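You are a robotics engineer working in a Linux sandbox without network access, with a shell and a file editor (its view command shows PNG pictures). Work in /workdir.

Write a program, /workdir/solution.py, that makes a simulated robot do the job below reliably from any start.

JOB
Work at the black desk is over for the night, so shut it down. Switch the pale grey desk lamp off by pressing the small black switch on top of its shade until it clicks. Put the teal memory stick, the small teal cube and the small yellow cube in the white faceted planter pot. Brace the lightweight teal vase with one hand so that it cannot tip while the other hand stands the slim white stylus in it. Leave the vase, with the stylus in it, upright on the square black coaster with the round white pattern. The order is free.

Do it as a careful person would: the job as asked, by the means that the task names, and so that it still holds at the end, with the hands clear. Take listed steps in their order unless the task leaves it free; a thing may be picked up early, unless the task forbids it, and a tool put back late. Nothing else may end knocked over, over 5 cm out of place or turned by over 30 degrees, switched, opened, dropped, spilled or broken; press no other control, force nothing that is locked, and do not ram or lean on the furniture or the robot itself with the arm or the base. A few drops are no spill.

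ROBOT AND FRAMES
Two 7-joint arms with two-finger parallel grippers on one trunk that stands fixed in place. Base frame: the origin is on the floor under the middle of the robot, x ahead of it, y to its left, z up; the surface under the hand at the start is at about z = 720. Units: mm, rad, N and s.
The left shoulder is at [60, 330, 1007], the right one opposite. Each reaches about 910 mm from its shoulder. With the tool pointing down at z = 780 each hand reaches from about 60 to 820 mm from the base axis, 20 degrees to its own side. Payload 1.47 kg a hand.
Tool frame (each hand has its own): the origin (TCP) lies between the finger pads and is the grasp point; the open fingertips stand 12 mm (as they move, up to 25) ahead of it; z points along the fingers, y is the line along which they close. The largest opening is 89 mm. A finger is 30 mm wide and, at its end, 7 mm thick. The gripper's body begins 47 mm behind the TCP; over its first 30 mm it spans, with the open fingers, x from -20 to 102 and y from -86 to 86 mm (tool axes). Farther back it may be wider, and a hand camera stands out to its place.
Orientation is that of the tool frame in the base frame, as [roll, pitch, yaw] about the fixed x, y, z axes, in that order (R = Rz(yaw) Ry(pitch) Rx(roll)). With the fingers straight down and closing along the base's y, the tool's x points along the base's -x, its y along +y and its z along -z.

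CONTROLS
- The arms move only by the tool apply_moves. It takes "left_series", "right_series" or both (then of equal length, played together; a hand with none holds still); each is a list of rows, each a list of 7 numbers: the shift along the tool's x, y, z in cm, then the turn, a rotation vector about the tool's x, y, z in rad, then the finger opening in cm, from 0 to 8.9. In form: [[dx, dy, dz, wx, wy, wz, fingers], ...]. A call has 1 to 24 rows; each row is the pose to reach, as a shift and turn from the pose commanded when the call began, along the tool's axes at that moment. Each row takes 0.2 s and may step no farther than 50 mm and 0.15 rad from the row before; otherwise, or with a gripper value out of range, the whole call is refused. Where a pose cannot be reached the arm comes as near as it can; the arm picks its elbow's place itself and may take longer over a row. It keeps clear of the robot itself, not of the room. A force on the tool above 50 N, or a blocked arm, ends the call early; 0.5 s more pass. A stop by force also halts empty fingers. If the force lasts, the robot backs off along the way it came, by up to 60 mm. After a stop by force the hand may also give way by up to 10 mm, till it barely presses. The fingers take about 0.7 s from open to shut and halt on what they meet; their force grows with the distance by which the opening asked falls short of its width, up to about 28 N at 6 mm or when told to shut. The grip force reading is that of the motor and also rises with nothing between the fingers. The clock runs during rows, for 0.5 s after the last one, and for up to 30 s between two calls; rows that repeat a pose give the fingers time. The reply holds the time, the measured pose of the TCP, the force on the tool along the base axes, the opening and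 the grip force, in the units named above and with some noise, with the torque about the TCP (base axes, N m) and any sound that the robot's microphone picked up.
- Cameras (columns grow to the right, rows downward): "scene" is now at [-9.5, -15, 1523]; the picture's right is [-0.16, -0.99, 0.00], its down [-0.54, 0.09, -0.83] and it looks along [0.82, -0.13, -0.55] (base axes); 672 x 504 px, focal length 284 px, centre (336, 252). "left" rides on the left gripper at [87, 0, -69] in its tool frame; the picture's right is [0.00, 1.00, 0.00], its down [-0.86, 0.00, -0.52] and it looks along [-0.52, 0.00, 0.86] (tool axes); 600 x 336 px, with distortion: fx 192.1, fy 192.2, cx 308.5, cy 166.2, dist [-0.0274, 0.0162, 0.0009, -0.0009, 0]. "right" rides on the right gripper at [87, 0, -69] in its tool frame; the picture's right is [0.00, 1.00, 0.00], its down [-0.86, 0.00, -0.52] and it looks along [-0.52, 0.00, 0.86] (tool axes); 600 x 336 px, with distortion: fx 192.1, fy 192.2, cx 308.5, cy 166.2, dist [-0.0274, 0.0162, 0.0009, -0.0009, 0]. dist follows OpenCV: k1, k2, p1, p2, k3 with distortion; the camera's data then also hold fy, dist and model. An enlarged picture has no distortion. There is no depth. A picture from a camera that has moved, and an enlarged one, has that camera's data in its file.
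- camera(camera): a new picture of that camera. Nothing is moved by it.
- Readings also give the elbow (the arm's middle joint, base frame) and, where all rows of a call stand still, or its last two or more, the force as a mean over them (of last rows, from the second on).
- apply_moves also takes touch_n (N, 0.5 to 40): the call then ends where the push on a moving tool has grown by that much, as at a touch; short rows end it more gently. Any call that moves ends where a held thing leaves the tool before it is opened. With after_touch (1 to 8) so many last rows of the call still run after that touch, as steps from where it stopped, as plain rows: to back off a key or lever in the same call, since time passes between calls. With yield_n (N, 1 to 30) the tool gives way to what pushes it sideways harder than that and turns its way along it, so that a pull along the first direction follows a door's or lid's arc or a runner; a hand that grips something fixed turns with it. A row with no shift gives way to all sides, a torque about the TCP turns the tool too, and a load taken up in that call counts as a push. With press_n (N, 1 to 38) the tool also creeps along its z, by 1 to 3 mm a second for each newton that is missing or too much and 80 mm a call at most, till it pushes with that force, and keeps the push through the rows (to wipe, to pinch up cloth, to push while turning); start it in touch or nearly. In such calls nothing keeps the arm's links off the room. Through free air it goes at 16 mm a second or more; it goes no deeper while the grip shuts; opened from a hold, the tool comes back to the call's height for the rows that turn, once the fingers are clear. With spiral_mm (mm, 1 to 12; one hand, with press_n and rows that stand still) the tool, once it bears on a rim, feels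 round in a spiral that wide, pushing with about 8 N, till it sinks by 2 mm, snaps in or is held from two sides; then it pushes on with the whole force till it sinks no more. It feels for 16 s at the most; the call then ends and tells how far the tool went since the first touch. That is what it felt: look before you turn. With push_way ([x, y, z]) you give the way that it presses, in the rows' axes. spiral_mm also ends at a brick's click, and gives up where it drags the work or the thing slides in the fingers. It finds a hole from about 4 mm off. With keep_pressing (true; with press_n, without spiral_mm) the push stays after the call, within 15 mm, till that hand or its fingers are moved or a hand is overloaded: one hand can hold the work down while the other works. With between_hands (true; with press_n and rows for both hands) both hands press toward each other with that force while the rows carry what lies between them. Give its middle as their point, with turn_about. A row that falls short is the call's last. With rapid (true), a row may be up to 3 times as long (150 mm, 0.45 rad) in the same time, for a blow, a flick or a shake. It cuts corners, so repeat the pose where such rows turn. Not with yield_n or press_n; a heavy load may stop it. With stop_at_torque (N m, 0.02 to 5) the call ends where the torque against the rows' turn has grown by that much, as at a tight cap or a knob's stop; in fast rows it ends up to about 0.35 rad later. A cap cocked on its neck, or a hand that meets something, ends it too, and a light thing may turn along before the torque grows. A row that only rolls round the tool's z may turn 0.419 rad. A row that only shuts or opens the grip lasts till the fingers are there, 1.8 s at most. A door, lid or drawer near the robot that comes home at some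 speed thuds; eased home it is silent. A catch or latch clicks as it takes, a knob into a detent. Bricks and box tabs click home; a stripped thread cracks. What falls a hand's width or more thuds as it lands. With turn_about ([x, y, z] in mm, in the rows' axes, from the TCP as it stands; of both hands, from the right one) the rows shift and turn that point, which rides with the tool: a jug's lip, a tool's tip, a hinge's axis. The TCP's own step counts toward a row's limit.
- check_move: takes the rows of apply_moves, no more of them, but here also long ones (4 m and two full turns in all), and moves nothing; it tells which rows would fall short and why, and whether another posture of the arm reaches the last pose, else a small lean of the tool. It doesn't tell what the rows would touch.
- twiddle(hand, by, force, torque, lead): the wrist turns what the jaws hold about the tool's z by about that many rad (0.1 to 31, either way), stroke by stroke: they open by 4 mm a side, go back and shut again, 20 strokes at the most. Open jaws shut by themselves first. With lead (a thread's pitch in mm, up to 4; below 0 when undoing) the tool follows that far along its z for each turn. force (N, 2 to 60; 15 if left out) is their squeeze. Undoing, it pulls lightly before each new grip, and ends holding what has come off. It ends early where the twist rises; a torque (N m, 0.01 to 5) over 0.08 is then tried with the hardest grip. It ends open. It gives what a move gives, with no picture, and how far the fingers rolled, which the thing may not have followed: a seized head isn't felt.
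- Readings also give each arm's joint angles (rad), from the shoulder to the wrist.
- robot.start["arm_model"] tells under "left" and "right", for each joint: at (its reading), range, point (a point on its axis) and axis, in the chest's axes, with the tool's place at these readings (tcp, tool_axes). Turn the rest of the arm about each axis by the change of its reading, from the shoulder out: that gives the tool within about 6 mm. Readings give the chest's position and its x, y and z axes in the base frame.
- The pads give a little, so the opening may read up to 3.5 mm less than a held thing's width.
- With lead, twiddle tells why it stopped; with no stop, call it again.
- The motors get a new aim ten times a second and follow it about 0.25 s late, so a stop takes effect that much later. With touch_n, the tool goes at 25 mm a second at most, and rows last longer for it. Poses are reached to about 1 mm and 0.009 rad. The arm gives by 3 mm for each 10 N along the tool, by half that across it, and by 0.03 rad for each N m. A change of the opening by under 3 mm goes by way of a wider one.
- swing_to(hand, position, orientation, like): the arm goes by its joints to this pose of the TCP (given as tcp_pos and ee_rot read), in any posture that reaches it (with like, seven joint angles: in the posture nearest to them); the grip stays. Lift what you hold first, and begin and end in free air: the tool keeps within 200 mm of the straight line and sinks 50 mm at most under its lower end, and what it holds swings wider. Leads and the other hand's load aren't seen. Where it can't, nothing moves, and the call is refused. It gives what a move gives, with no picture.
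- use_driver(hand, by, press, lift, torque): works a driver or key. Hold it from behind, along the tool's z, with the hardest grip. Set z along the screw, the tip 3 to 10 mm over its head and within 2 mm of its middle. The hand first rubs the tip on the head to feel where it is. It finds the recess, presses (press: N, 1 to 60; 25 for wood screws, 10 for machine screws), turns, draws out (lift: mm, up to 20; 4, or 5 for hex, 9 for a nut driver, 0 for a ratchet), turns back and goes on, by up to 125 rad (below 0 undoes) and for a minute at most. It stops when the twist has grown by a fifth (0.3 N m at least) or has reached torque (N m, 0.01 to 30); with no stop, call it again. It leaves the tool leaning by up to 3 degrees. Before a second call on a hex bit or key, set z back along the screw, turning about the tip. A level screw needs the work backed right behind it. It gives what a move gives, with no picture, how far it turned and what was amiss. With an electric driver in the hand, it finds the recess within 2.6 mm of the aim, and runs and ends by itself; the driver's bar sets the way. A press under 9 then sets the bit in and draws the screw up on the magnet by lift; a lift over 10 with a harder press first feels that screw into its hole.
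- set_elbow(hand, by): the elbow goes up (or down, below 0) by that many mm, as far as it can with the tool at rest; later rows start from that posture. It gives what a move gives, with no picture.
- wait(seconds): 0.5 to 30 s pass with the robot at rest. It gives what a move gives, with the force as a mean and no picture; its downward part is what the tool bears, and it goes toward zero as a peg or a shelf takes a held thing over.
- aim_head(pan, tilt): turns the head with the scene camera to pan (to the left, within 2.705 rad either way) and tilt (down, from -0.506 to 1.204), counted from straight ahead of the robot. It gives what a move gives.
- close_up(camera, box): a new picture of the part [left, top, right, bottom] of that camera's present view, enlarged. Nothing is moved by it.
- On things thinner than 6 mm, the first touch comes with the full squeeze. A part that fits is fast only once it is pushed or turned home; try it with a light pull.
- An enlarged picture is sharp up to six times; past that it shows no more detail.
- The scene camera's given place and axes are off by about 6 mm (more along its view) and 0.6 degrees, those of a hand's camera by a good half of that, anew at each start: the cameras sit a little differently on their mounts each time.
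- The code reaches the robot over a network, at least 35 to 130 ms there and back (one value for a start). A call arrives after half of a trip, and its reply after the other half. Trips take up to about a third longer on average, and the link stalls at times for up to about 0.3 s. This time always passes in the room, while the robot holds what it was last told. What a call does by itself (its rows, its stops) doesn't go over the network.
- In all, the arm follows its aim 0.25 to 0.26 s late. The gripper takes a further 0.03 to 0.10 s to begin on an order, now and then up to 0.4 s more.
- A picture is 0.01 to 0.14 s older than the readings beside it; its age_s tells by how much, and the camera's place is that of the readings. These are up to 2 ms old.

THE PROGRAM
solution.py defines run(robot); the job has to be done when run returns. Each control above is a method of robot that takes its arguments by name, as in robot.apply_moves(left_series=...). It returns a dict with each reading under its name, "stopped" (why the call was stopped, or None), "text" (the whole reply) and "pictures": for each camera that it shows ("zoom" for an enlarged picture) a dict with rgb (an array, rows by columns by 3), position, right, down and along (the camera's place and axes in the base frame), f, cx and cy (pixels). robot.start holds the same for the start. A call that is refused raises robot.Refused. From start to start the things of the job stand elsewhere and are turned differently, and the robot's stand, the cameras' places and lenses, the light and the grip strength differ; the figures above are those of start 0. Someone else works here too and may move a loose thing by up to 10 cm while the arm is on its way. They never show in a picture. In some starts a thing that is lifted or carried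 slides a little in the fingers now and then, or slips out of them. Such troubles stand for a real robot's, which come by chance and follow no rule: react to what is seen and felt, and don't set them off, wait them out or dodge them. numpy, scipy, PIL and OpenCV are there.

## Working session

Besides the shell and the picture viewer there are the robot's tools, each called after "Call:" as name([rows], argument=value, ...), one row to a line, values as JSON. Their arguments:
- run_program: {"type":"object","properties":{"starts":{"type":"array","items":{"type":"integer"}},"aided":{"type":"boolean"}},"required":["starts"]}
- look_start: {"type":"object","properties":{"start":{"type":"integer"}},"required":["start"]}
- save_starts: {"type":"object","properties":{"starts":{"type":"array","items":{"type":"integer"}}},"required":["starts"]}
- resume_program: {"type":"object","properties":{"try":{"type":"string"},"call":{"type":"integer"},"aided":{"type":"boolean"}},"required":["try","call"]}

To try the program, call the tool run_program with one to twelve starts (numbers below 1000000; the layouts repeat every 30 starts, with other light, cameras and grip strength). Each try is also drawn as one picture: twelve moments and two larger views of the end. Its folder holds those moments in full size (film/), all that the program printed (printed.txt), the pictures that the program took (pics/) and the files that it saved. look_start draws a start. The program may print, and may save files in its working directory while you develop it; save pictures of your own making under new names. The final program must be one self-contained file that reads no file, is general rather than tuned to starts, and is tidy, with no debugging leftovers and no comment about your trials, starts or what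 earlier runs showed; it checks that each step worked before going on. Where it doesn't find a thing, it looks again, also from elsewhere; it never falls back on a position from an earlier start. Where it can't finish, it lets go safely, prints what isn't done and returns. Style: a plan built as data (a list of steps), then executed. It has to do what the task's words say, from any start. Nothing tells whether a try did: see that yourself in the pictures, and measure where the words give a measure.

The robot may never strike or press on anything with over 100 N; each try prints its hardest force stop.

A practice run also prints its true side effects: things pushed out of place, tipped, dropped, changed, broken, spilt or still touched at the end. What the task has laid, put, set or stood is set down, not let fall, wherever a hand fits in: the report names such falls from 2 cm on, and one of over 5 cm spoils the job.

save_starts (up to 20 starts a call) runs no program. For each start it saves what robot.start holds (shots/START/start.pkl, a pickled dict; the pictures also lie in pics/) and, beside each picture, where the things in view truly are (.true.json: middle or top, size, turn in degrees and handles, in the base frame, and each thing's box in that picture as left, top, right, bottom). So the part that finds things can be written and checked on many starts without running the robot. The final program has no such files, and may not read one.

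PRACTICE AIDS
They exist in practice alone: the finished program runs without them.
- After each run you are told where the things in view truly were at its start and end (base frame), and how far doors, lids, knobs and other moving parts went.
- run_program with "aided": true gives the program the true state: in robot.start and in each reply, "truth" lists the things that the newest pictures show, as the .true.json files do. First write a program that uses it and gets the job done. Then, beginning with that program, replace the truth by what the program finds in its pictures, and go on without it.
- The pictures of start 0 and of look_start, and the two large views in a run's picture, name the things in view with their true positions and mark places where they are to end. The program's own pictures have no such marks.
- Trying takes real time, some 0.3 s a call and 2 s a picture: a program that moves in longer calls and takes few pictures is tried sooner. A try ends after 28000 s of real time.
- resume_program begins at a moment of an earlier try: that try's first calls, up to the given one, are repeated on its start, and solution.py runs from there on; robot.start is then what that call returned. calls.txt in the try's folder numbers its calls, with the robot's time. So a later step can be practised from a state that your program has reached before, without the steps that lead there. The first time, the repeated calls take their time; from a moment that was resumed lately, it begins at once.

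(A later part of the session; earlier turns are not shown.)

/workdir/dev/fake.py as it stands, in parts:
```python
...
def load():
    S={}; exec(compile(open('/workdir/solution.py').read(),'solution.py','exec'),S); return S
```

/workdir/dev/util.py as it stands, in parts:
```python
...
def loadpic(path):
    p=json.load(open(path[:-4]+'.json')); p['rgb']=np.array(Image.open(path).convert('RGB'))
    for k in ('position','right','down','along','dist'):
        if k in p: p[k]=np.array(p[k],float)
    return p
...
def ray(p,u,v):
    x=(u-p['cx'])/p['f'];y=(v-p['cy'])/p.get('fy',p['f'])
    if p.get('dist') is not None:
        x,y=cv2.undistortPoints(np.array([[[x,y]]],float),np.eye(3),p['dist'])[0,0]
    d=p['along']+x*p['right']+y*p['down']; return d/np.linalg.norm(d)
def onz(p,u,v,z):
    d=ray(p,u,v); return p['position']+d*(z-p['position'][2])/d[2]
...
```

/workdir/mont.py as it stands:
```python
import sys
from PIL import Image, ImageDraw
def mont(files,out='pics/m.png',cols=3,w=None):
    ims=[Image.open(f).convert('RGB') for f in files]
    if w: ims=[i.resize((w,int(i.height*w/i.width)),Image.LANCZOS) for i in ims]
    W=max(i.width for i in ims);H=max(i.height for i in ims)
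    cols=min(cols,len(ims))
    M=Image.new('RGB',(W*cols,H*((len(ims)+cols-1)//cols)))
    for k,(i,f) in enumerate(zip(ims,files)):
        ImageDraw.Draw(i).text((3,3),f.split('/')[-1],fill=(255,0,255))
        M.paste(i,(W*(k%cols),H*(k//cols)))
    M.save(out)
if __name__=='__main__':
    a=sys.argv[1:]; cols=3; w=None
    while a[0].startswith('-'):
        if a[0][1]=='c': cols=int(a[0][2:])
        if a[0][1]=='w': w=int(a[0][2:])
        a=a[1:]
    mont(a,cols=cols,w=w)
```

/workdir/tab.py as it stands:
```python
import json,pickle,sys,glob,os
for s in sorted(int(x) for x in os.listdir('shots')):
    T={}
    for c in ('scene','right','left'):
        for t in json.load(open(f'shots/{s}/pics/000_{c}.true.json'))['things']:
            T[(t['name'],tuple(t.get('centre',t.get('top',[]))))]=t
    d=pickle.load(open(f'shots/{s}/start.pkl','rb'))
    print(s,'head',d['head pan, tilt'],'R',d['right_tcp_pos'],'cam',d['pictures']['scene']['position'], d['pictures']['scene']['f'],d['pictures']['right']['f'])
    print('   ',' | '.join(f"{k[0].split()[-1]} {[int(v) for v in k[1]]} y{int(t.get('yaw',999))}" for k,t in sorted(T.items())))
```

View /workdir/pics/m.png

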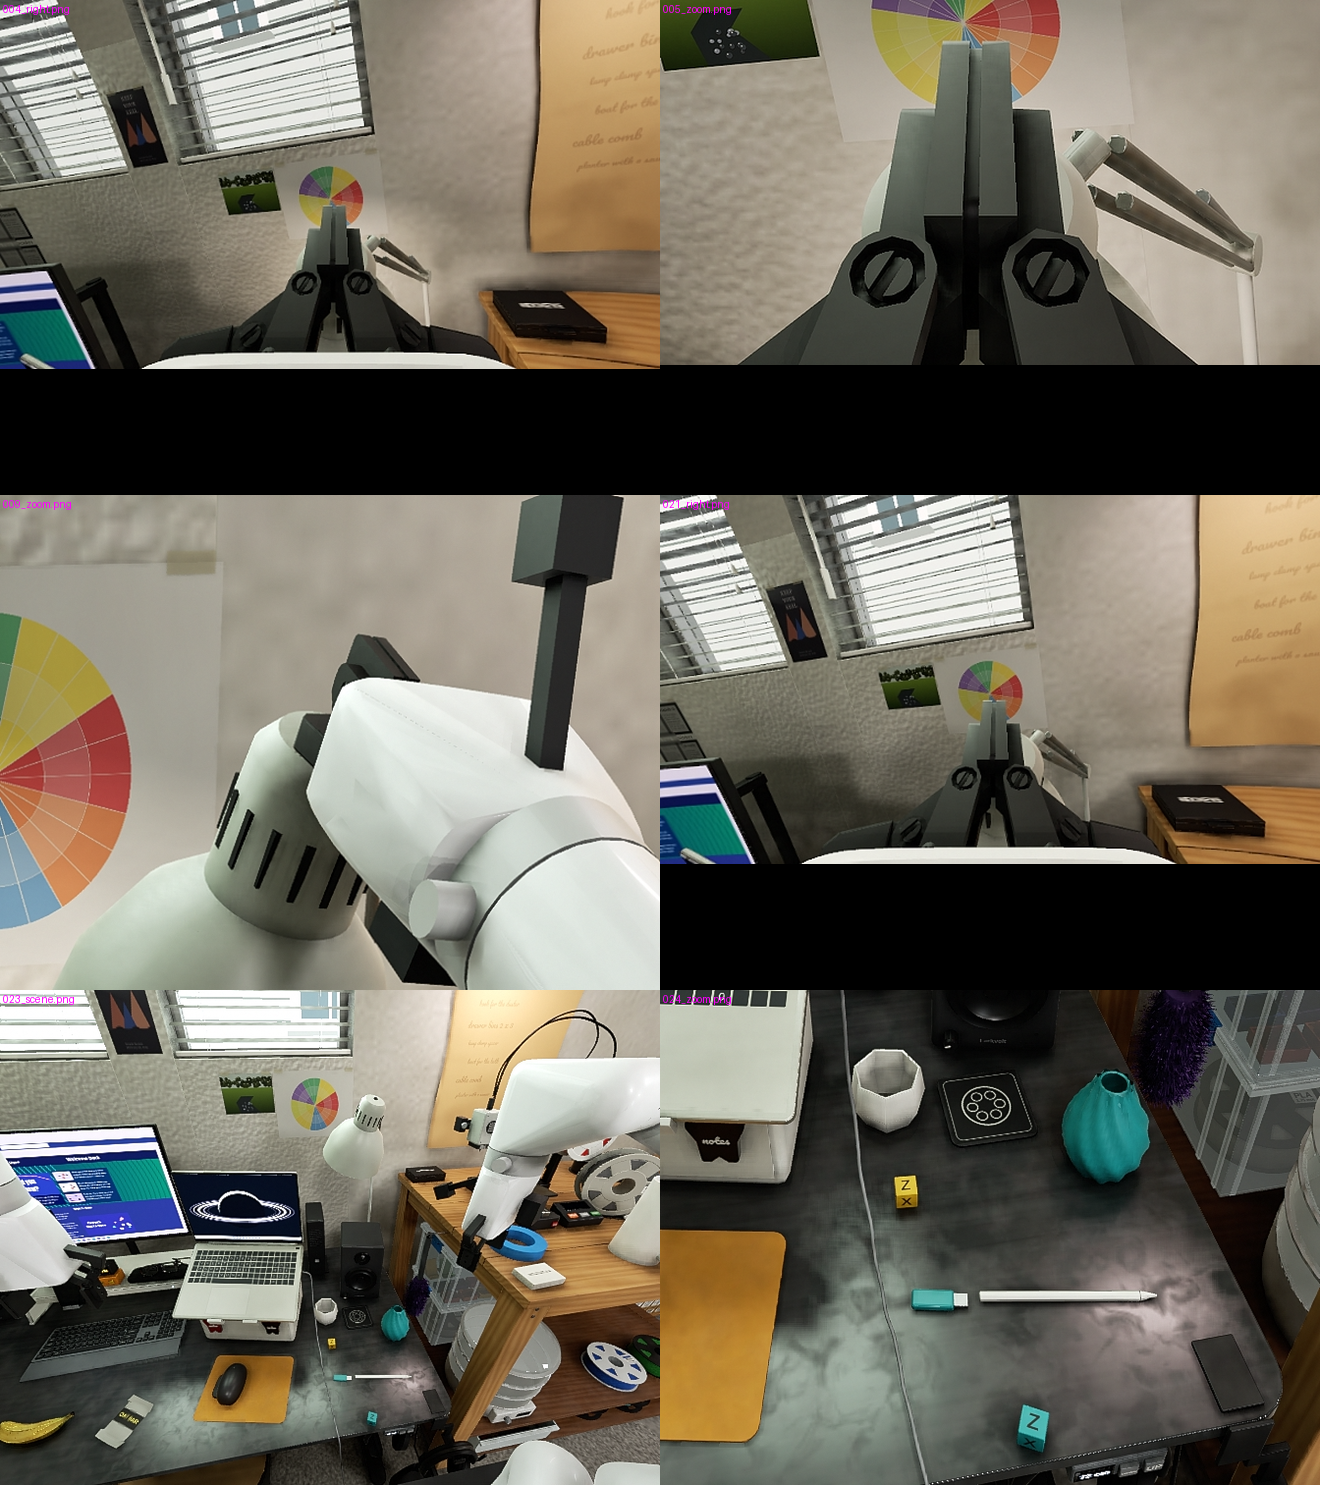

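```bash
cd /workdir && R=runs/006_start0/pics; python3 mont.py -c2 -w660 $R/027_right.png $R/028_zoom.png $R/032_right.png $R/033_zoom.png $R/035_right.png $R/041_zoom.png $R/051_right.png; python3 tab.py | head -70
```

```text
0 head [-0.161, 0.585] R [327.0, -329.8, 1229.3] cam [  -9.5  -15.  1523. ] 283.8 192.1
    coaster [640, -210, 722] y-90 | roll [525, -615, 1080] y-90 | stick [425, -111, 724] y-102 | box [398, -575, 1074] y-86 | planter [654, -98, 752] y104 | vase [551, -315, 780] y-164 | stylus [407, -230, 724] y81 | cube [302, -164, 731] y-117 | cube [539, -99, 731] y-95
1 head [-0.019, 0.67] R [327.2, -330.0, 1229.4] cam [ -11.4   -1.7 1515. ] 239.5 192.1
    coaster [590, -160, 722] y-90 | head [709, -545, 1331] y999 | laptop [603, 206, 949] y-102 | lid [708, 184, 1131] y999 | roll [475, -565, 1080] y-90 | stick [410, 7, 724] y-169 | box [348, -525, 1074] y-86 | planter [493, -87, 752] y86 | vase [405, -209, 780] y83 | stylus [296, -44, 724] y-171 | cube [273, -181, 731] y144 | cube [296, 39, 731] y56
2 head [-0.04, 0.611] R [327.0, -329.9, 1229.3] cam [  -9.2   -3.7 1520.5] 275.3 192.1
    coaster [590, -160, 722] y-90 | head [709, -545, 1331] y999 | laptop [603, 206, 949] y-102 | lid [708, 184, 1131] y999 | roll [475, -565, 1080] y-90 | stick [309, -105, 724] y67 | box [348, -525, 1074] y-86 | planter [536, -49, 752] y-96 | vase [340, -306, 780] y-172 | stylus [404, -10, 724] y-98 | cube [353, 34, 731] y85 | cube [426, -157, 731] y168
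3 head [-0.134, 0.59] R [327.0, -330.1, 1229.4] cam [  -9.3  -12.6 1522.5] 290.4 192.1
    coaster [624, -224, 722] y162 | roll [525, -615, 1080] y-90 | stick [346, -4, 724] y-132 | box [398, -575, 1074] y-86 | planter [696, -102, 752] y93 | vase [497, -325, 780] y-170 | stylus [321, -220, 724] y81 | cube [379, -99, 731] y-30 | cube [438, -146, 731] y-144
4 head [-0.258, 0.588] R [327.0, -329.9, 1229.5] cam [ -11.5  -23.9 1522.5] 257.6 192.1
    coaster [672, 3, 722] y175 | laptop [653, 256, 949] y-102 | roll [525, -515, 1080] y-90 | stick [314, -79, 724] y-63 | box [398, -475, 1074] y-86 | planter [563, -40, 752] y-78 | vase [467, -217, 780] y-17 | stylus [412, -65, 724] y92 | cube [311, 88, 731] y-170 | cube [599, 47, 731] y-21
5 head [-0.489, 0.6] R [327.0, -329.9, 1229.6] cam [ -19.7  -43.8 1521.5] 282.9 192.1
    coaster [640, -210, 722] y-90 | roll [525, -615, 1080] y-90 | stick [358, -89, 724] y39 | box [398, -575, 1074] y-86 | planter [557, -100, 752] y-37 | vase [457, -283, 780] y31 | stylus [502, -211, 724] y-180 | cube [307, -151, 731] y168 | cube [313, -211, 731] y-51
6 head [-0.365, 0.597] R [327.1, -329.9, 1229.3] cam [ -14.8  -33.4 1521.9] 281.3 192.1
    coaster [640, -110, 722] y-90 | laptop [653, 256, 949] y-102 | roll [525, -515, 1080] y-90 | stick [413, 98, 724] y-15 | box [398, -475, 1074] y-86 | planter [521, -106, 752] y-93 | vase [510, -228, 780] y136 | stylus [338, -223, 729] y-86 | cube [348, 25, 733] y105 | cube [404, -140, 731] y-13
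7 head [-0.208, 0.613] R [327.2, -329.9, 1229.6] cam [ -11.2  -19.2 1520.3] 261.5 192.1
    coaster [634, -33, 722] y170 | laptop [653, 256, 949] y-102 | roll [525, -515, 1080] y-90 | stick [348, -22, 724] y-22 | box [398, -475, 1074] y-86 | planter [489, -149, 752] y-162 | vase [392, -244, 780] y-124 | stylus [450, 32, 724] y94 | cube [293, 71, 731] y-56 | cube [355, -93, 731] y-28
8 head [-0.014, 0.621] R [327.1, -329.9, 1229.5] cam [-9.6000e+00 -1.3000e+00  1.5196e+03] 269.3 192.1
    coaster [640, -237, 722] y174 | laptop [653, 206, 949] y-102 | roll [525, -565, 1080] y-90 | stick [408, -46, 724] y-123 | box [398, -525, 1074] y-86 | planter [619, -120, 752] y96 | vase [316, -245, 780] y87 | stylus [302, -14, 724] y85 | cube [380, -141, 731] y-35 | cube [456, -210, 731] y135
9 head [-0.286, 0.606] R [327.0, -330.1, 1229.3] cam [ -12.7  -26.3 1521.1] 259.9 192.1
    coaster [594, -214, 722] y-177 | head [709, -545, 1331] y999 | laptop [603, 206, 949] y-102 | lid [708, 184, 1131] y999 | roll [475, -565, 1080] y-90 | stick [339, -50, 724] y22 | box [348, -525, 1074] y-86 | planter [453, -74, 752] y-114 | vase [437, -230, 780] y-162 | stylus [288, -224, 724] y123 | cube [265, -61, 731] y37 | cube [407, 9, 731] y-49
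10 head [-0.33, 0.595] R [327.0, -329.9, 1229.2] cam [ -13.7  -30.3 1522. ] 257.9 192.1
    coaster [640, -160, 722] y-90 | laptop [653, 206, 949] y-102 | roll [525, -565, 1080] y-90 | stick [312, 47, 724] y-84 | box [398, -525, 1074] y-86 | planter [475, -61, 752] y86 | vase [567, -289, 780] y-18 | stylus [394, -105, 724] y98 | cube [308, -133, 731] y4 | cube [350, 11, 731] y-109
11 head [-0.072, 0.602] R [327.0, -330.0, 1229.3] cam [  -9.1   -6.6 1521.3] 277.2 192.1
    coaster [640, -210, 722] y-90 | roll [525, -615, 1080] y-90 | stick [411, -137, 724] y-10 | box [398, -575, 1074] y-86 | planter [576, -93, 752] y-22 | vase [536, -319, 780] y-94 | stylus [326, -259, 724] y-131 | cube [331, -29, 731] y11 | cube [404, -33, 731] y76
12 head [-0.438, 0.572] R [327.1, -330.0, 1229.4] cam [ -16.7  -39.8 1524.1] 264.1 192.1
    coaster [640, -110, 722] y-90 | laptop [653, 256, 949] y-102 | roll [525, -515, 1080] y-90 | stick [434, -10, 724] y-24 | box [398, -475, 1074] y-86 | planter [559, -8, 752] y-92 | vase [496, -170, 780] y117 | stylus [379, -259, 724] y31 | cube [355, -55, 731] y178 | cube [436, 75, 731] y-122
13 head [-0.143, 0.627] R [327.0, -330.0, 1229.5] cam [ -10.7  -13.2 1519. ] 265.1 192.1
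    coaster [523, -51, 722] y23 | button [528, -680, 1089] y999 | head [709, -495, 1331] y999 | laptop [603, 256, 949] y-102 | lid [708, 234, 1131] y999 | roll [475, -515, 1080] y-90 | stick [409, 57, 724] y135 | box [348, -475, 1074] y-86 | planter [675, 0, 752] y5 | vase [532, -245, 780] y-53 | stylus [362, -211, 724] y111 | cube [249, -50, 731] y27 | cube [340, -15, 731] y133
14 head [-0.866, 0.628] R [327.0, -329.8, 1229.6] cam [ -42.3  -70.2 1518.9] 256.3 192.1
    coaster [640, -410, 722] y-90 | stick [405, -336, 724] y-171 | planter [578, -301, 752] y-167 | vase [471, -443, 780] y-14 | stylus [344, -490, 724] y-67 | cube [314, -96, 731] y65 | cube [432, -247, 731] y-88
15 head [-0.445, 0.602] R [327.0, -330.0, 1229.3] cam [ -17.9  -40.  1521.3] 264.6 192.1
    coaster [611, -243, 722] y86 | laptop [653, 206, 949] y-102 | roll [525, -565, 1080] y-90 | stick [366, 49, 724] y150 | box [398, -525, 1074] y-86 | planter [528, -75, 752] y-17 | vase [471, -288, 780] y21 | stylus [348, -192, 724] y-122 | cube [292, -48, 731] y-7 | cube [323, 2, 731] y-29
16 head [0.0, 0.56] R [327.0, -330.2, 1229.3] cam [  -7.5    0.  1525.2] 288.9 192.1
    coaster [640, -160, 722] y-90 | laptop [653, 206, 949] y-102 | roll [525, -565, 1080] y-90 | stick [393, -138, 724] y78 | box [398, -525, 1074] y-86 | planter [561, -48, 752] y-129 | vase [621, -274, 780] y68 | stylus [416, -295, 724] y155 | cube [461, -108, 731] y113 | cube [463, 55, 731] y120
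17 head [-0.183, 0.606] R [327.0, -330.0, 1229.4] cam [ -10.5  -17.  1521. ] 280.0 192.1
    coaster [698, 8, 722] y-90 | laptop [653, 256, 949] y-102 | roll [525, -515, 1080] y-90 | stick [439, -76, 724] y-170 | box [398, -475, 1074] y-86 | planter [437, -9, 752] y-102 | vase [482, -176, 780] y-109 | stylus [339, -89, 724] y109 | cube [342, 91, 731] y-26 | cube [622, -17, 731] y-99
18 head [-0.483, 0.653] R [326.9, -330.0, 1229.5] cam [ -21.1  -42.5 1516.6] 249.6 192.1
    coaster [553, -136, 722] y162 | head [709, -545, 1331] y999 | laptop [603, 206, 949] y-102 | lid [708, 184, 1131] y999 | roll [475, -565, 1080] y-90 | stick [282, -5, 724] y76 | box [348, -525, 1074] y-86 | planter [331, -95, 752] y90 | vase [510, -278, 780] y-78 | stylus [367, -271, 724] y-110 | cube [378, -35, 731] y-99 | cube [403, -78, 731] y5
19 head [0.103, 0.599] R [326.9, -329.9, 1229.6] cam [  -9.2    9.5 1521.7] 284.0 192.1
    coaster [643, -65, 722] y-93 | laptop [653, 256, 949] y-102 | roll [525, -515, 1080] y-90 | stick [390, 66, 724] y43 | box [398, -475, 1074] y-86 | planter [465, -21, 752] y79 | vase [516, -174, 780] y-16 | stylus [374, -63, 724] y-75 | cube [335, 86, 731] y-75 | cube [542, -24, 731] y104
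20 head [-0.08, 0.661] R [326.9, -330.0, 1229.3] cam [ -11.3   -7.3 1515.8] 244.8 192.1
    coaster [536, -115, 722] y-5 | head [709, -545, 1331] y999 | laptop [603, 206, 949] y-102 | lid [708, 184, 1131] y999 | roll [475, -565, 1080] y-90 | stick [247, -15, 724] y161 | box [348, -525, 1074] y-86 | planter [405, -69, 752] y-91 | vase [477, -309, 780] y-85 | stylus [315, -156, 724] y176 | cube [374, 11, 731] y-13 | cube [385, -213, 731] y-42
21 head [-0.148, 0.597] R [327.0, -330.1, 1229.6] cam [  -9.7  -13.9 1521.8] 273.9 192.1
    coaster [638, -156, 722] y-98 | roll [525, -615, 1080] y-90 | stick [411, -142, 724] y152 | box [398, -575, 1074] y-86 | planter [520, -150, 752] y-90 | vase [466, -278, 780] y112 | stylus [345, -170, 724] y99 | cube [350, -5, 731] y-121 | cube [412, 4, 731] y-143
22 head [-0.579, 0.607] R [327.0, -330.2, 1229.2] cam [ -24.2  -50.9 1520.8] 260.7 192.1
    coaster [590, -260, 722] y-90 | head [748, -269, 1303] y999 | roll [475, -665, 1080] y-90 | stick [382, -222, 724] y-2 | box [348, -625, 1074] y-86 | planter [585, -146, 752] y-154 | vase [406, -316, 780] y-59 | stylus [330, -134, 724] y159 | cube [269, -219, 731] y26 | cube [519, -275, 731] y126
23 head [-0.311, 0.651] R [327.0, -330.1, 1229.6] cam [ -15.   -28.  1516.8] 238.6 192.1
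    coaster [582, -234, 722] y93 | button [528, -680, 1089] y999 | head [709, -495, 1331] y999 | laptop [603, 256, 949] y-102 | lid [708, 234, 1131] y999 | roll [475, -515, 1080] y-90 | stick [360, 87, 724] y-8 | box [348, -475, 1074] y-86 | planter [497, 16, 752] y5 | vase [465, -234, 780] y-29 | stylus [323, -143, 724] y-115 | cube [256, 162, 731] y134 | cube [290, 51, 731] y-7
24 head [0.066, 0.611] R [327.1, -330.0, 1229.4] cam [  -9.3    6.1 1520.6] 261.6 192.1
    coaster [640, -160, 722] y-90 | laptop [653, 206, 949] y-102 | roll [525, -565, 1080] y-90 | stick [399, -77, 724] y-119 | box [398, -525, 1074] y-86 | planter [505, -124, 752] y-176 | vase [485, -261, 780] y-22 | stylus [323, -101, 724] y-76 | cube [457, -49, 731] y68 | cube [658, -52, 731] y-99
25 head [-0.524, 0.639] R [327.1, -330.0, 1229.4] cam [ -22.5  -46.  1517.9] 235.9 192.1
    coaster [587, -207, 722] y-97 | head [709, -545, 1331] y999 | laptop [603, 206, 949] y-102 | lid [708, 184, 1131] y999 | roll [475, -565, 1080] y-90 | stick [344, -49, 724] y45 | box [348, -525, 1074] y-86 | planter [473, -175, 752] y110 | vase [341, -289, 780] y-41 | stylus [300, -120, 724] y173 | cube [256, 35, 731] y-88 | cube [591, -62, 731] y158
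26 head [-0.415, 0.578] R [326.8, -329.9, 1229.5] cam [ -16.   -38.  1523.5] 257.2 192.1
    coaster [479, -173, 722] y77 | head [748, -219, 1303] y999 | laptop [603, 156, 949] y-102 | lid [708, 134, 1131] y999 | roll [475, -615, 1080] y-90 | stick [349, -197, 724] y-115 | box [348, -575, 1074] y-86 | planter [579, -344, 752] y131 | vase [460, -300, 780] y-90 | stylus [323, -370, 724] y-180 | cube [300, -191, 731] y159 | cube [476, -76, 731] y-162
27 head [-0.319, 0.641] R [326.9, -330.0, 1229.2] cam [ -14.9  -28.8 1517.7] 256.6 192.1
    coaster [569, -208, 722] y-96 | button [528, -680, 1089] y999 | head [709, -495, 1331] y999 | laptop [603, 256, 949] y-102 | lid [708, 234, 1131] y999 | roll [475, -515, 1080] y-90 | stick [397, 71, 724] y-149 | box [348, -475, 1074] y-86 | planter [416, -34, 752] y138 | vase [460, -200, 780] y-90 | stylus [323, -176, 724] y146 | cube [269, -12, 731] y-142 | cube [558, -17, 731] y88
28 head [0.091, 0.672] R [327.1, -330.0, 1229.4] cam [ -11.8    8.2 1515. ] 238.6 192.1
    coaster [590, -160, 722] y-90 | head [709, -545, 1331] y999 | laptop [603, 206, 949] y-102 | lid [708, 184, 1131] y999 | roll [475, -565, 1080] y-90 | stick [394, -37, 724] y118 | box [348, -525, 1074] y-86 | planter [460, -151, 752] y-30 | vase [572, -264, 780] y89 | stylus [276, -145, 724] y-99 | cube [241, 145, 731] y80 | cube [401, 48, 731] y-48
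29 head [-0.752, 0.541] R [186.2, -710.2, 1229.4] cam [ -32.6  -64.9 1526.9] 267.1 192.1
    coaster [650, -445, 722] y-130 | bed [283, -990, 1138] y999 | arm [302, -1041, 1334] y999 | button [101, -946, 1103] y999 | button [73, -974, 1103] y999 | button [140, -890, 1089] y999 | head [399, -887, 1331] y999 | roll [219, -735, 1080] y-135 | stick [495, -168, 724] y-31 | box [158, -617, 1074] y-131 | jug [-65, -854, 1165] y-135 | planter [517, -364, 752] y-170 | vase [368, -441, 780] y130 | stylus [377, -344, 724] y-135 | cube [406, -226, 731] y-8 | cube [496, -470, 731] y-54
```

View /workdir/pics/m.png

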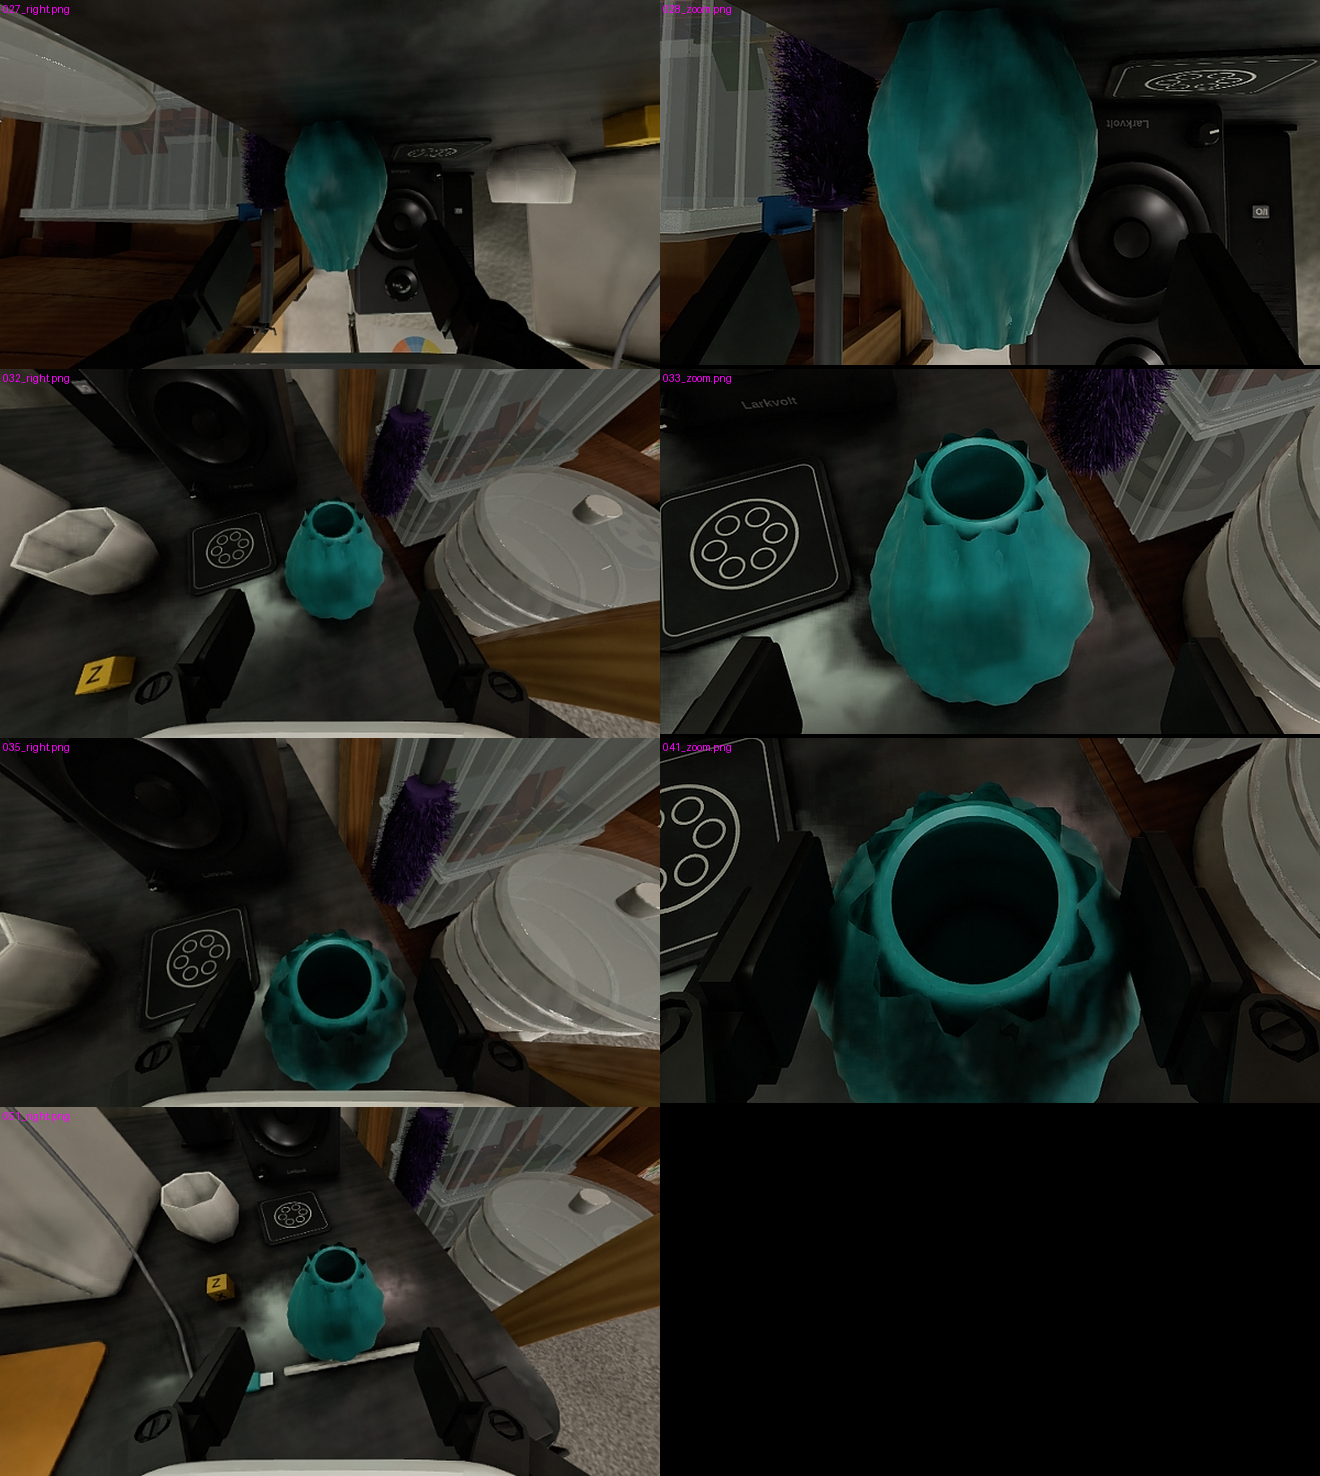

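```bash
cd /workdir && cat > /tmp/prof.py <<'E'
import sys; sys.path.insert(0,'dev')
from util import *
p=loadpic('runs/006_start0/pics/028_zoom.png')
rgb=p['rgb'].astype(float); m=((rgb[...,1]-rgb[...,0])>0.3*rgb[...,1])&(rgb[...,1]>12)&(rgb[...,2]<rgb[...,1]*1.25)
n,l,st,c=cv2.connectedComponentsWithStats(m.astype(np.uint8)); m=l==(1+st[1:,4].argmax())
V=np.array([551,-315,720.])
cs=cv2.findContours(m.astype(np.uint8),cv2.RETR_EXTERNAL,cv2.CHAIN_APPROX_NONE)[0][0][:,0]
out=[]
for u,v in cs:
    d=ray(p,u+.5,v+.5); o=p['position']-V
    t=-(o[:2]@d[:2])/(d[:2]@d[:2]); X=o+t*d
    out.append((X[2],np.sign(np.cross(d[:2],X[:2]))*np.hypot(*X[:2])))
out=np.array(out)
for z in range(-5,130,5):
    s=out[(abs(out[:,0]-z)<1.5),1]
    if len(s): print(z,round(s.min(),1),round(s.max(),1),'r',round((s.max()-s.min())/2,1))
print(p['position'])
# mouth from the gripped view
p=loadpic('runs/006_start0/pics/041_zoom.png'); print(p['rgb'].shape)
k=p['rgb'].shape[1]/660
for name,pts in (('inner',[(891-660,900-738),(1058-660,900-738),(975-660,815-738),(975-660,983-738)]),('outer',[(875-660,900-738),(1075-660,900-738),(975-660,800-738),(975-660,1005-738)])):
    P=np.array([onz(p,u*k,v*k,840) for u,v in pts]); print(name,P.round(1).tolist(),np.linalg.norm(P[0]-P[1]),np.linalg.norm(P[2]-P[3]))
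E
python3 /tmp/prof.py 2>&1 | grep -v Warn; python3 -c "
import pickle;s=pickle.load(open('/workdir/shots/0/start.pkl','rb'));print(s['arm_model']['right']['range'],s['arm_model']['left']['range']);print(s.keys());print({k:v for k,v in s['pictures']['right'].items() if k!='rgb'})"; head -c 1500 shots/0/pics/000_scene.true.json; tail -1 runs/006_start0/state.jsonl | head -c 2500
```

```text
  out.append((X[2],np.sign(np.cross(d[:2],X[:2]))*np.hypot(*X[:2])))
-5 -34.0 10.2 r 22.1
0 -35.7 26.9 r 31.3
5 -37.8 32.2 r 35.0
10 -39.4 34.3 r 36.9
15 -41.9 36.9 r 39.4
20 -44.0 38.6 r 41.3
25 -46.0 40.2 r 43.1
30 -47.6 41.5 r 44.5
35 -48.8 42.6 r 45.7
40 -49.1 42.6 r 45.9
45 -48.6 42.5 r 45.6
50 -48.5 42.9 r 45.7
55 -46.8 41.1 r 44.0
60 -45.5 41.1 r 43.3
65 -44.2 39.3 r 41.7
70 -43.7 36.7 r 40.2
75 -41.5 33.7 r 37.6
80 -39.7 33.2 r 36.5
85 -37.1 30.6 r 33.9
90 -35.0 29.2 r 32.1
95 -32.4 26.6 r 29.5
100 -30.2 24.0 r 27.1
105 -28.0 21.3 r 24.6
110 -25.8 19.5 r 22.7
115 -23.6 17.8 r 20.7
120 -22.6 16.0 r 19.3
125 -16.1 11.6 r 13.8
[ 359.  -280.4  778.2]
(332, 600, 3)
inner [[555.8, -299.8, 840.0], [546.7, -324.9, 840.0], [565.1, -317.2, 840.0], [539.9, -308.4, 840.0]] 26.674458772299488 26.716190397272364
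outer [[556.7, -297.4, 840.0], [545.8, -327.4, 840.0], [567.8, -318.2, 840.0], [537.1, -307.5, 840.0]] 31.94594394501236 32.4835572122827
[[-3.05433, 3.05433], [-2.02458, 2.05949], [-3.05433, 3.05433], [-0.05236, 3.15905], [-3.05433, 3.05433], [-1.65806, 3.10669], [-3.05433, 3.05433]] [[-3.05433, 3.05433], [-2.02458, 2.05949], [-3.05433, 3.05433], [-0.05236, 3.15905], [-3.05433, 3.05433], [-1.65806, 3.10669], [-3.05433, 3.05433]]
dict_keys(['stopped', 'text', 'time', 'left_tcp_pos', 'left_ee_rot', 'left_ft_force', 'left_ft_torque', 'left_opening', 'left_grip_force', 'left_joint angles', 'left_elbow', 'right_tcp_pos', 'right_ee_rot', 'right_ft_force', 'right_ft_torque', 'right_opening', 'right_grip_force', 'right_joint angles', 'right_elbow', 'chest position', 'chest axes', 'head pan, tilt', 'pictures', 'arm_model'])
{'position': array([ 239.8, -329.6, 1298.5]), 'right': array([ 7.e-04,  1.e+00, -1.e-03]), 'down': array([0.8558, 0.    , 0.5173]), 'along': array([ 0.5173, -0.0012, -0.8558]), 'f': 192.1, 'cx': 308.5, 'cy': 166.2, 'fy': 192.2, 'dist': array([-0.0274,  0.0162,  0.0009, -0.0009,  0.    ]), 'model': 'radial', 'age_s': 0.022}
{"time_s": 0.0, "things": [{"name": "memory stick", "centre": [425.0, -111.0, 724.0], "size": [53.0, 18.0, 8.0], "yaw": -102.0, "tilt": 0, "foot_top_z": [720.0, 728.0], "box": [340, 392, 358, 399]}, {"name": "printed planter", "centre": [654.0, -98.0, 752.0], "size": [86.0, 84.0, 65.0], "yaw": 104.0, "tilt": 0, "foot_top_z": [720.0, 785.0], "box": [320, 314, 344, 341]}, {"name": "test cube", "centre": [302.0, -164.0, 731.0], "size": [22.0, 22.0, 22.0], "yaw": -117.0, "tilt": 0, "foot_top_z": [720.0, 742.0], "box": [374, 429, 384, 444]}, {"name": "test cube", "centre": [539.0, -99.0, 731.0], "size": [22.0, 22.0, 22.0], "yaw": -95.0, "tilt":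 0, "foot_top_z": [720.0, 742.0], "box": [334, 355, 342, 365]}, {"name": "printed vase", "centre": [551.0, -315.0, 780.0], "size": [84.0, 82.0, 120.0], "yaw": -164.0, "tilt": 0, "foot_top_z": [720.0, 840.0], "box": [388, 320, 417, 358]}, {"name": "stylus", "centre": [407.0, -230.0, 724.0], "size": [166.0, 9.0, 9.0], "yaw": 81.0, "tilt": 0, "foot_top_z": [720.0, 729.0], "box": [361, 393, 419, 396]}, {"name": "coaster", "centre": [640.0, -210.0, 722.0], "size": [100.0, 100.0, 4.0], "yaw": -90.0, "tilt": 0, "foot_top_z": [720.0, 724.0], "box": [348, 321, 381, 346]}, {"name": "nozzle box", "centre": [398.0, -575.0, 1074.0], "size": [90.0, 60.0, 18.0], "yaw": -86.0, "tilt": 0, "foot_top_z": [1065.0, 1083.0], "box": [521, 278, 576, 306]}, {"name": "masking tape roll", "centre": [525.0, -615.0, 1080.0], "size": [136.0, 134.0, 30.0], "yaw": -90.0, "{"stopped": null, "time": 55.2, "left_tcp_pos": [327.0, 330.2, 1229.5], "left_ee_rot": [-3.14, 0.0, 3.142], "left_ft_force": [0.4, -0.2, 0.1], "left_ft_torque": [-0.02, -0.02, 0.02], "left_opening": 88.9, "left_grip_force": 0.0, "left_joint angles": [1.518, -0.894, -0.571, 1.693, -0.539, 2.182, -2.337], "left_elbow": [78.3, 532.3, 1223.0], "right_tcp_pos": [392.0, -193.0, 843.1], "right_ee_rot": [-3.136, -1.045, -0.349], "right_ft_force": [0.6, -0.2, 1.0], "right_ft_torque": [-0.01, 0.01, 0.0], "right_opening": 88.8, "right_grip_force": 0.0, "right_joint angles": [1.698, 0.518, -0.483, 2.738, 1.562, -0.813, 0.077], "right_elbow": [57.0, -142.5, 1239.8], "chest position": [-0.2, -0.0, 1007.0], "chest axes": [[1.0, 0.0, 0.0], [0.0, 1.0, 0.0], [0.0, 0.0, 1.0]], "head pan, tilt": [-0.161, 0.585], "truth": [{"name": "memory stick", "centre": [425.0, -111.0, 724.0], "size": [53.0, 18.0, 8.0], "yaw": -102.0, "tilt": 0, "foot_top_z": [720.0,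 728.0]}, {"name": "printed planter", "centre": [654.0, -98.0, 752.0], "size": [86.0, 84.0, 65.0], "yaw": 104.0, "tilt": 0, "foot_top_z": [720.0, 785.0]}, {"name": "test cube", "centre": [302.0, -164.0, 731.0], "size": [22.0, 22.0, 22.0], "yaw": -117.0, "tilt": 0, "foot_top_z": [720.0, 742.0]}, {"name": "test cube", "centre": [539.0, -99.0, 731.0], "size": [22.0, 22.0, 22.0], "yaw": -95.0, "tilt": 0, "foot_top_z": [720.0, 742.0]}, {"name": "printed vase", "centre": [450.0, -214.0, 780.0], "size": [84.0, 82.0, 120.0], "yaw": -164.0, "tilt": 0, "foot_top_z": [720.0, 840.0]}, {"name": "stylus", "centre": [408.0, -230.0, 724.0], "size": [166.0, 9.0, 9.0], "yaw": 81.0, "tilt": 23, "foot_top_z": [718.0, 730.0]}, {"name": "coaster", "centre": [640.0, -210.0, 722.0], "size": [100.0, 100.0, 4.0], "yaw": -90.0, "tilt": 0, "foot_top_z": [720.0, 724.0]}, {"name": "magnet clip", "centre": [574.0, 83.0, 818.0], "size": [59.0, 72.0, 14.0], "yaw": -102.0, "tilt": 90, "foot_top_z": [782.0, 854.0]}, {"name": "powered speaker volume dial", "centre": [726.0, -186.0, 746.0], "handles": [[725.0, -186.0, 746.0]], "moves": "turns", "axis": [0.98, -0.21, 0.0], "pivot": [736.0, -188.0, 746.0], "now": 0.0, "shut_open": [0.0, 210.0]}, {"name": "mouse pad", "centre": [450.0, 163.0, 721.0], "size": [245.0, 190.0, 3.0], "yaw": -101.0, "tilt": 0, "foot_top_z": [720.0, 723.0]}, {"name": "audio lead", "centre": [358.0, -106.0, 472.0], "corners": [[633.0, -48.0, 954.0], [642.0, -28.0, 962.0], [271.0, -73.0, 703.0], [320.0, -350.0, 2.0]], "top_z": 962.0}, {"name"
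```

```bash
cd /workdir && python3 - <<'E'
import cv2,numpy as np,json
rows=[]
for s in (0,3,7,12,14,21,29):
    r=[]
    for h in ('left','right'):
        im=cv2.imread(f'shots/{s}/pics/000_{h}.png')[170:]
        r.append((255*(im/255.)**0.55).astype(np.uint8))
    rows.append(np.hstack(r))
cv2.imwrite('pics/m.png',np.vstack(rows))
for l in open('runs/006_start0/state.jsonl'):
    d=json.loads(l); print(d['n'],d['name'],[(t['name'][10:],t.get('now'),t['centre']) for t in d.get('truth',[]) if 'lamp' in t['name']]) if 14<d['n']<22 else 0
for s in (0,3,7): 
    for h in ('left','right'): print(open(f'shots/{s}/pics/000_{h}.json').read().replace('\n','').replace(' ',''))
E
```

```text
15 apply_moves [('head', 28.0, [798.0, -219.0, 1303.0]), ('arm', -25.0, [966.0, -332.0, 1249.0])]
16 apply_moves [('head', 28.0, [798.0, -219.0, 1303.0]), ('arm', -25.1, [966.0, -332.0, 1249.0])]
17 apply_moves [('head', 28.5, [795.0, -226.0, 1303.0]), ('arm', -23.6, [965.0, -334.0, 1249.0])]
18 camera [('head', 28.5, [795.0, -226.0, 1303.0]), ('arm', -23.6, [965.0, -334.0, 1249.0])]
19 camera [('head', 28.5, [795.0, -226.0, 1303.0]), ('arm', -23.6, [965.0, -334.0, 1249.0])]
20 apply_moves []
21 camera []
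{"position":[240.2,330.2,1298.5],"right":[-0.0003,1.0,-0.0018],"down":[0.8554,0.0012,0.5179],"along":[0.5179,-0.0013,-0.8554],"f":192.1,"cx":308.5,"cy":166.2,"fy":192.2,"dist":[-0.0274,0.0162,0.0009,-0.0009,0],"model":"radial","age_s":0.024}
{"position":[239.8,-329.6,1298.5],"right":[0.0007,1.0,-0.001],"down":[0.8558,0.0,0.5173],"along":[0.5173,-0.0012,-0.8558],"f":192.1,"cx":308.5,"cy":166.2,"fy":192.2,"dist":[-0.0274,0.0162,0.0009,-0.0009,0],"model":"radial","age_s":0.022}
{"position":[240.3,330.6,1298.5],"right":[-0.0,1.0,-0.0003],"down":[0.8557,0.0002,0.5174],"along":[0.5174,-0.0002,-0.8557],"f":192.1,"cx":308.5,"cy":166.2,"fy":192.2,"dist":[-0.0274,0.0162,0.0009,-0.0009,0],"model":"radial","age_s":0.048}
{"position":[240.8,-329.8,1298.6],"right":[0.0009,1.0,0.0002],"down":[0.8561,-0.0009,0.5168],"along":[0.5168,-0.0003,-0.8561],"f":192.1,"cx":308.5,"cy":166.2,"fy":192.2,"dist":[-0.0274,0.0162,0.0009,-0.0009,0],"model":"radial","age_s":0.046}
{"position":[240.5,330.1,1298.6],"right":[-0.0016,1.0,-0.001],"down":[0.8552,0.0019,0.5182],"along":[0.5182,0.0,-0.8552],"f":192.1,"cx":308.5,"cy":166.2,"fy":192.2,"dist":[-0.0274,0.0162,0.0009,-0.0009,0],"model":"radial","age_s":0.107}
{"position":[239.8,-329.7,1298.6],"right":[-0.0006,1.0,-0.0008],"down":[0.8555,0.001,0.5178],"along":[0.5178,-0.0004,-0.8555],"f":192.1,"cx":308.5,"cy":166.2,"fy":192.2,"dist":[-0.0274,0.0162,0.0009,-0.0009,0],"model":"radial","age_s":0.098}
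```

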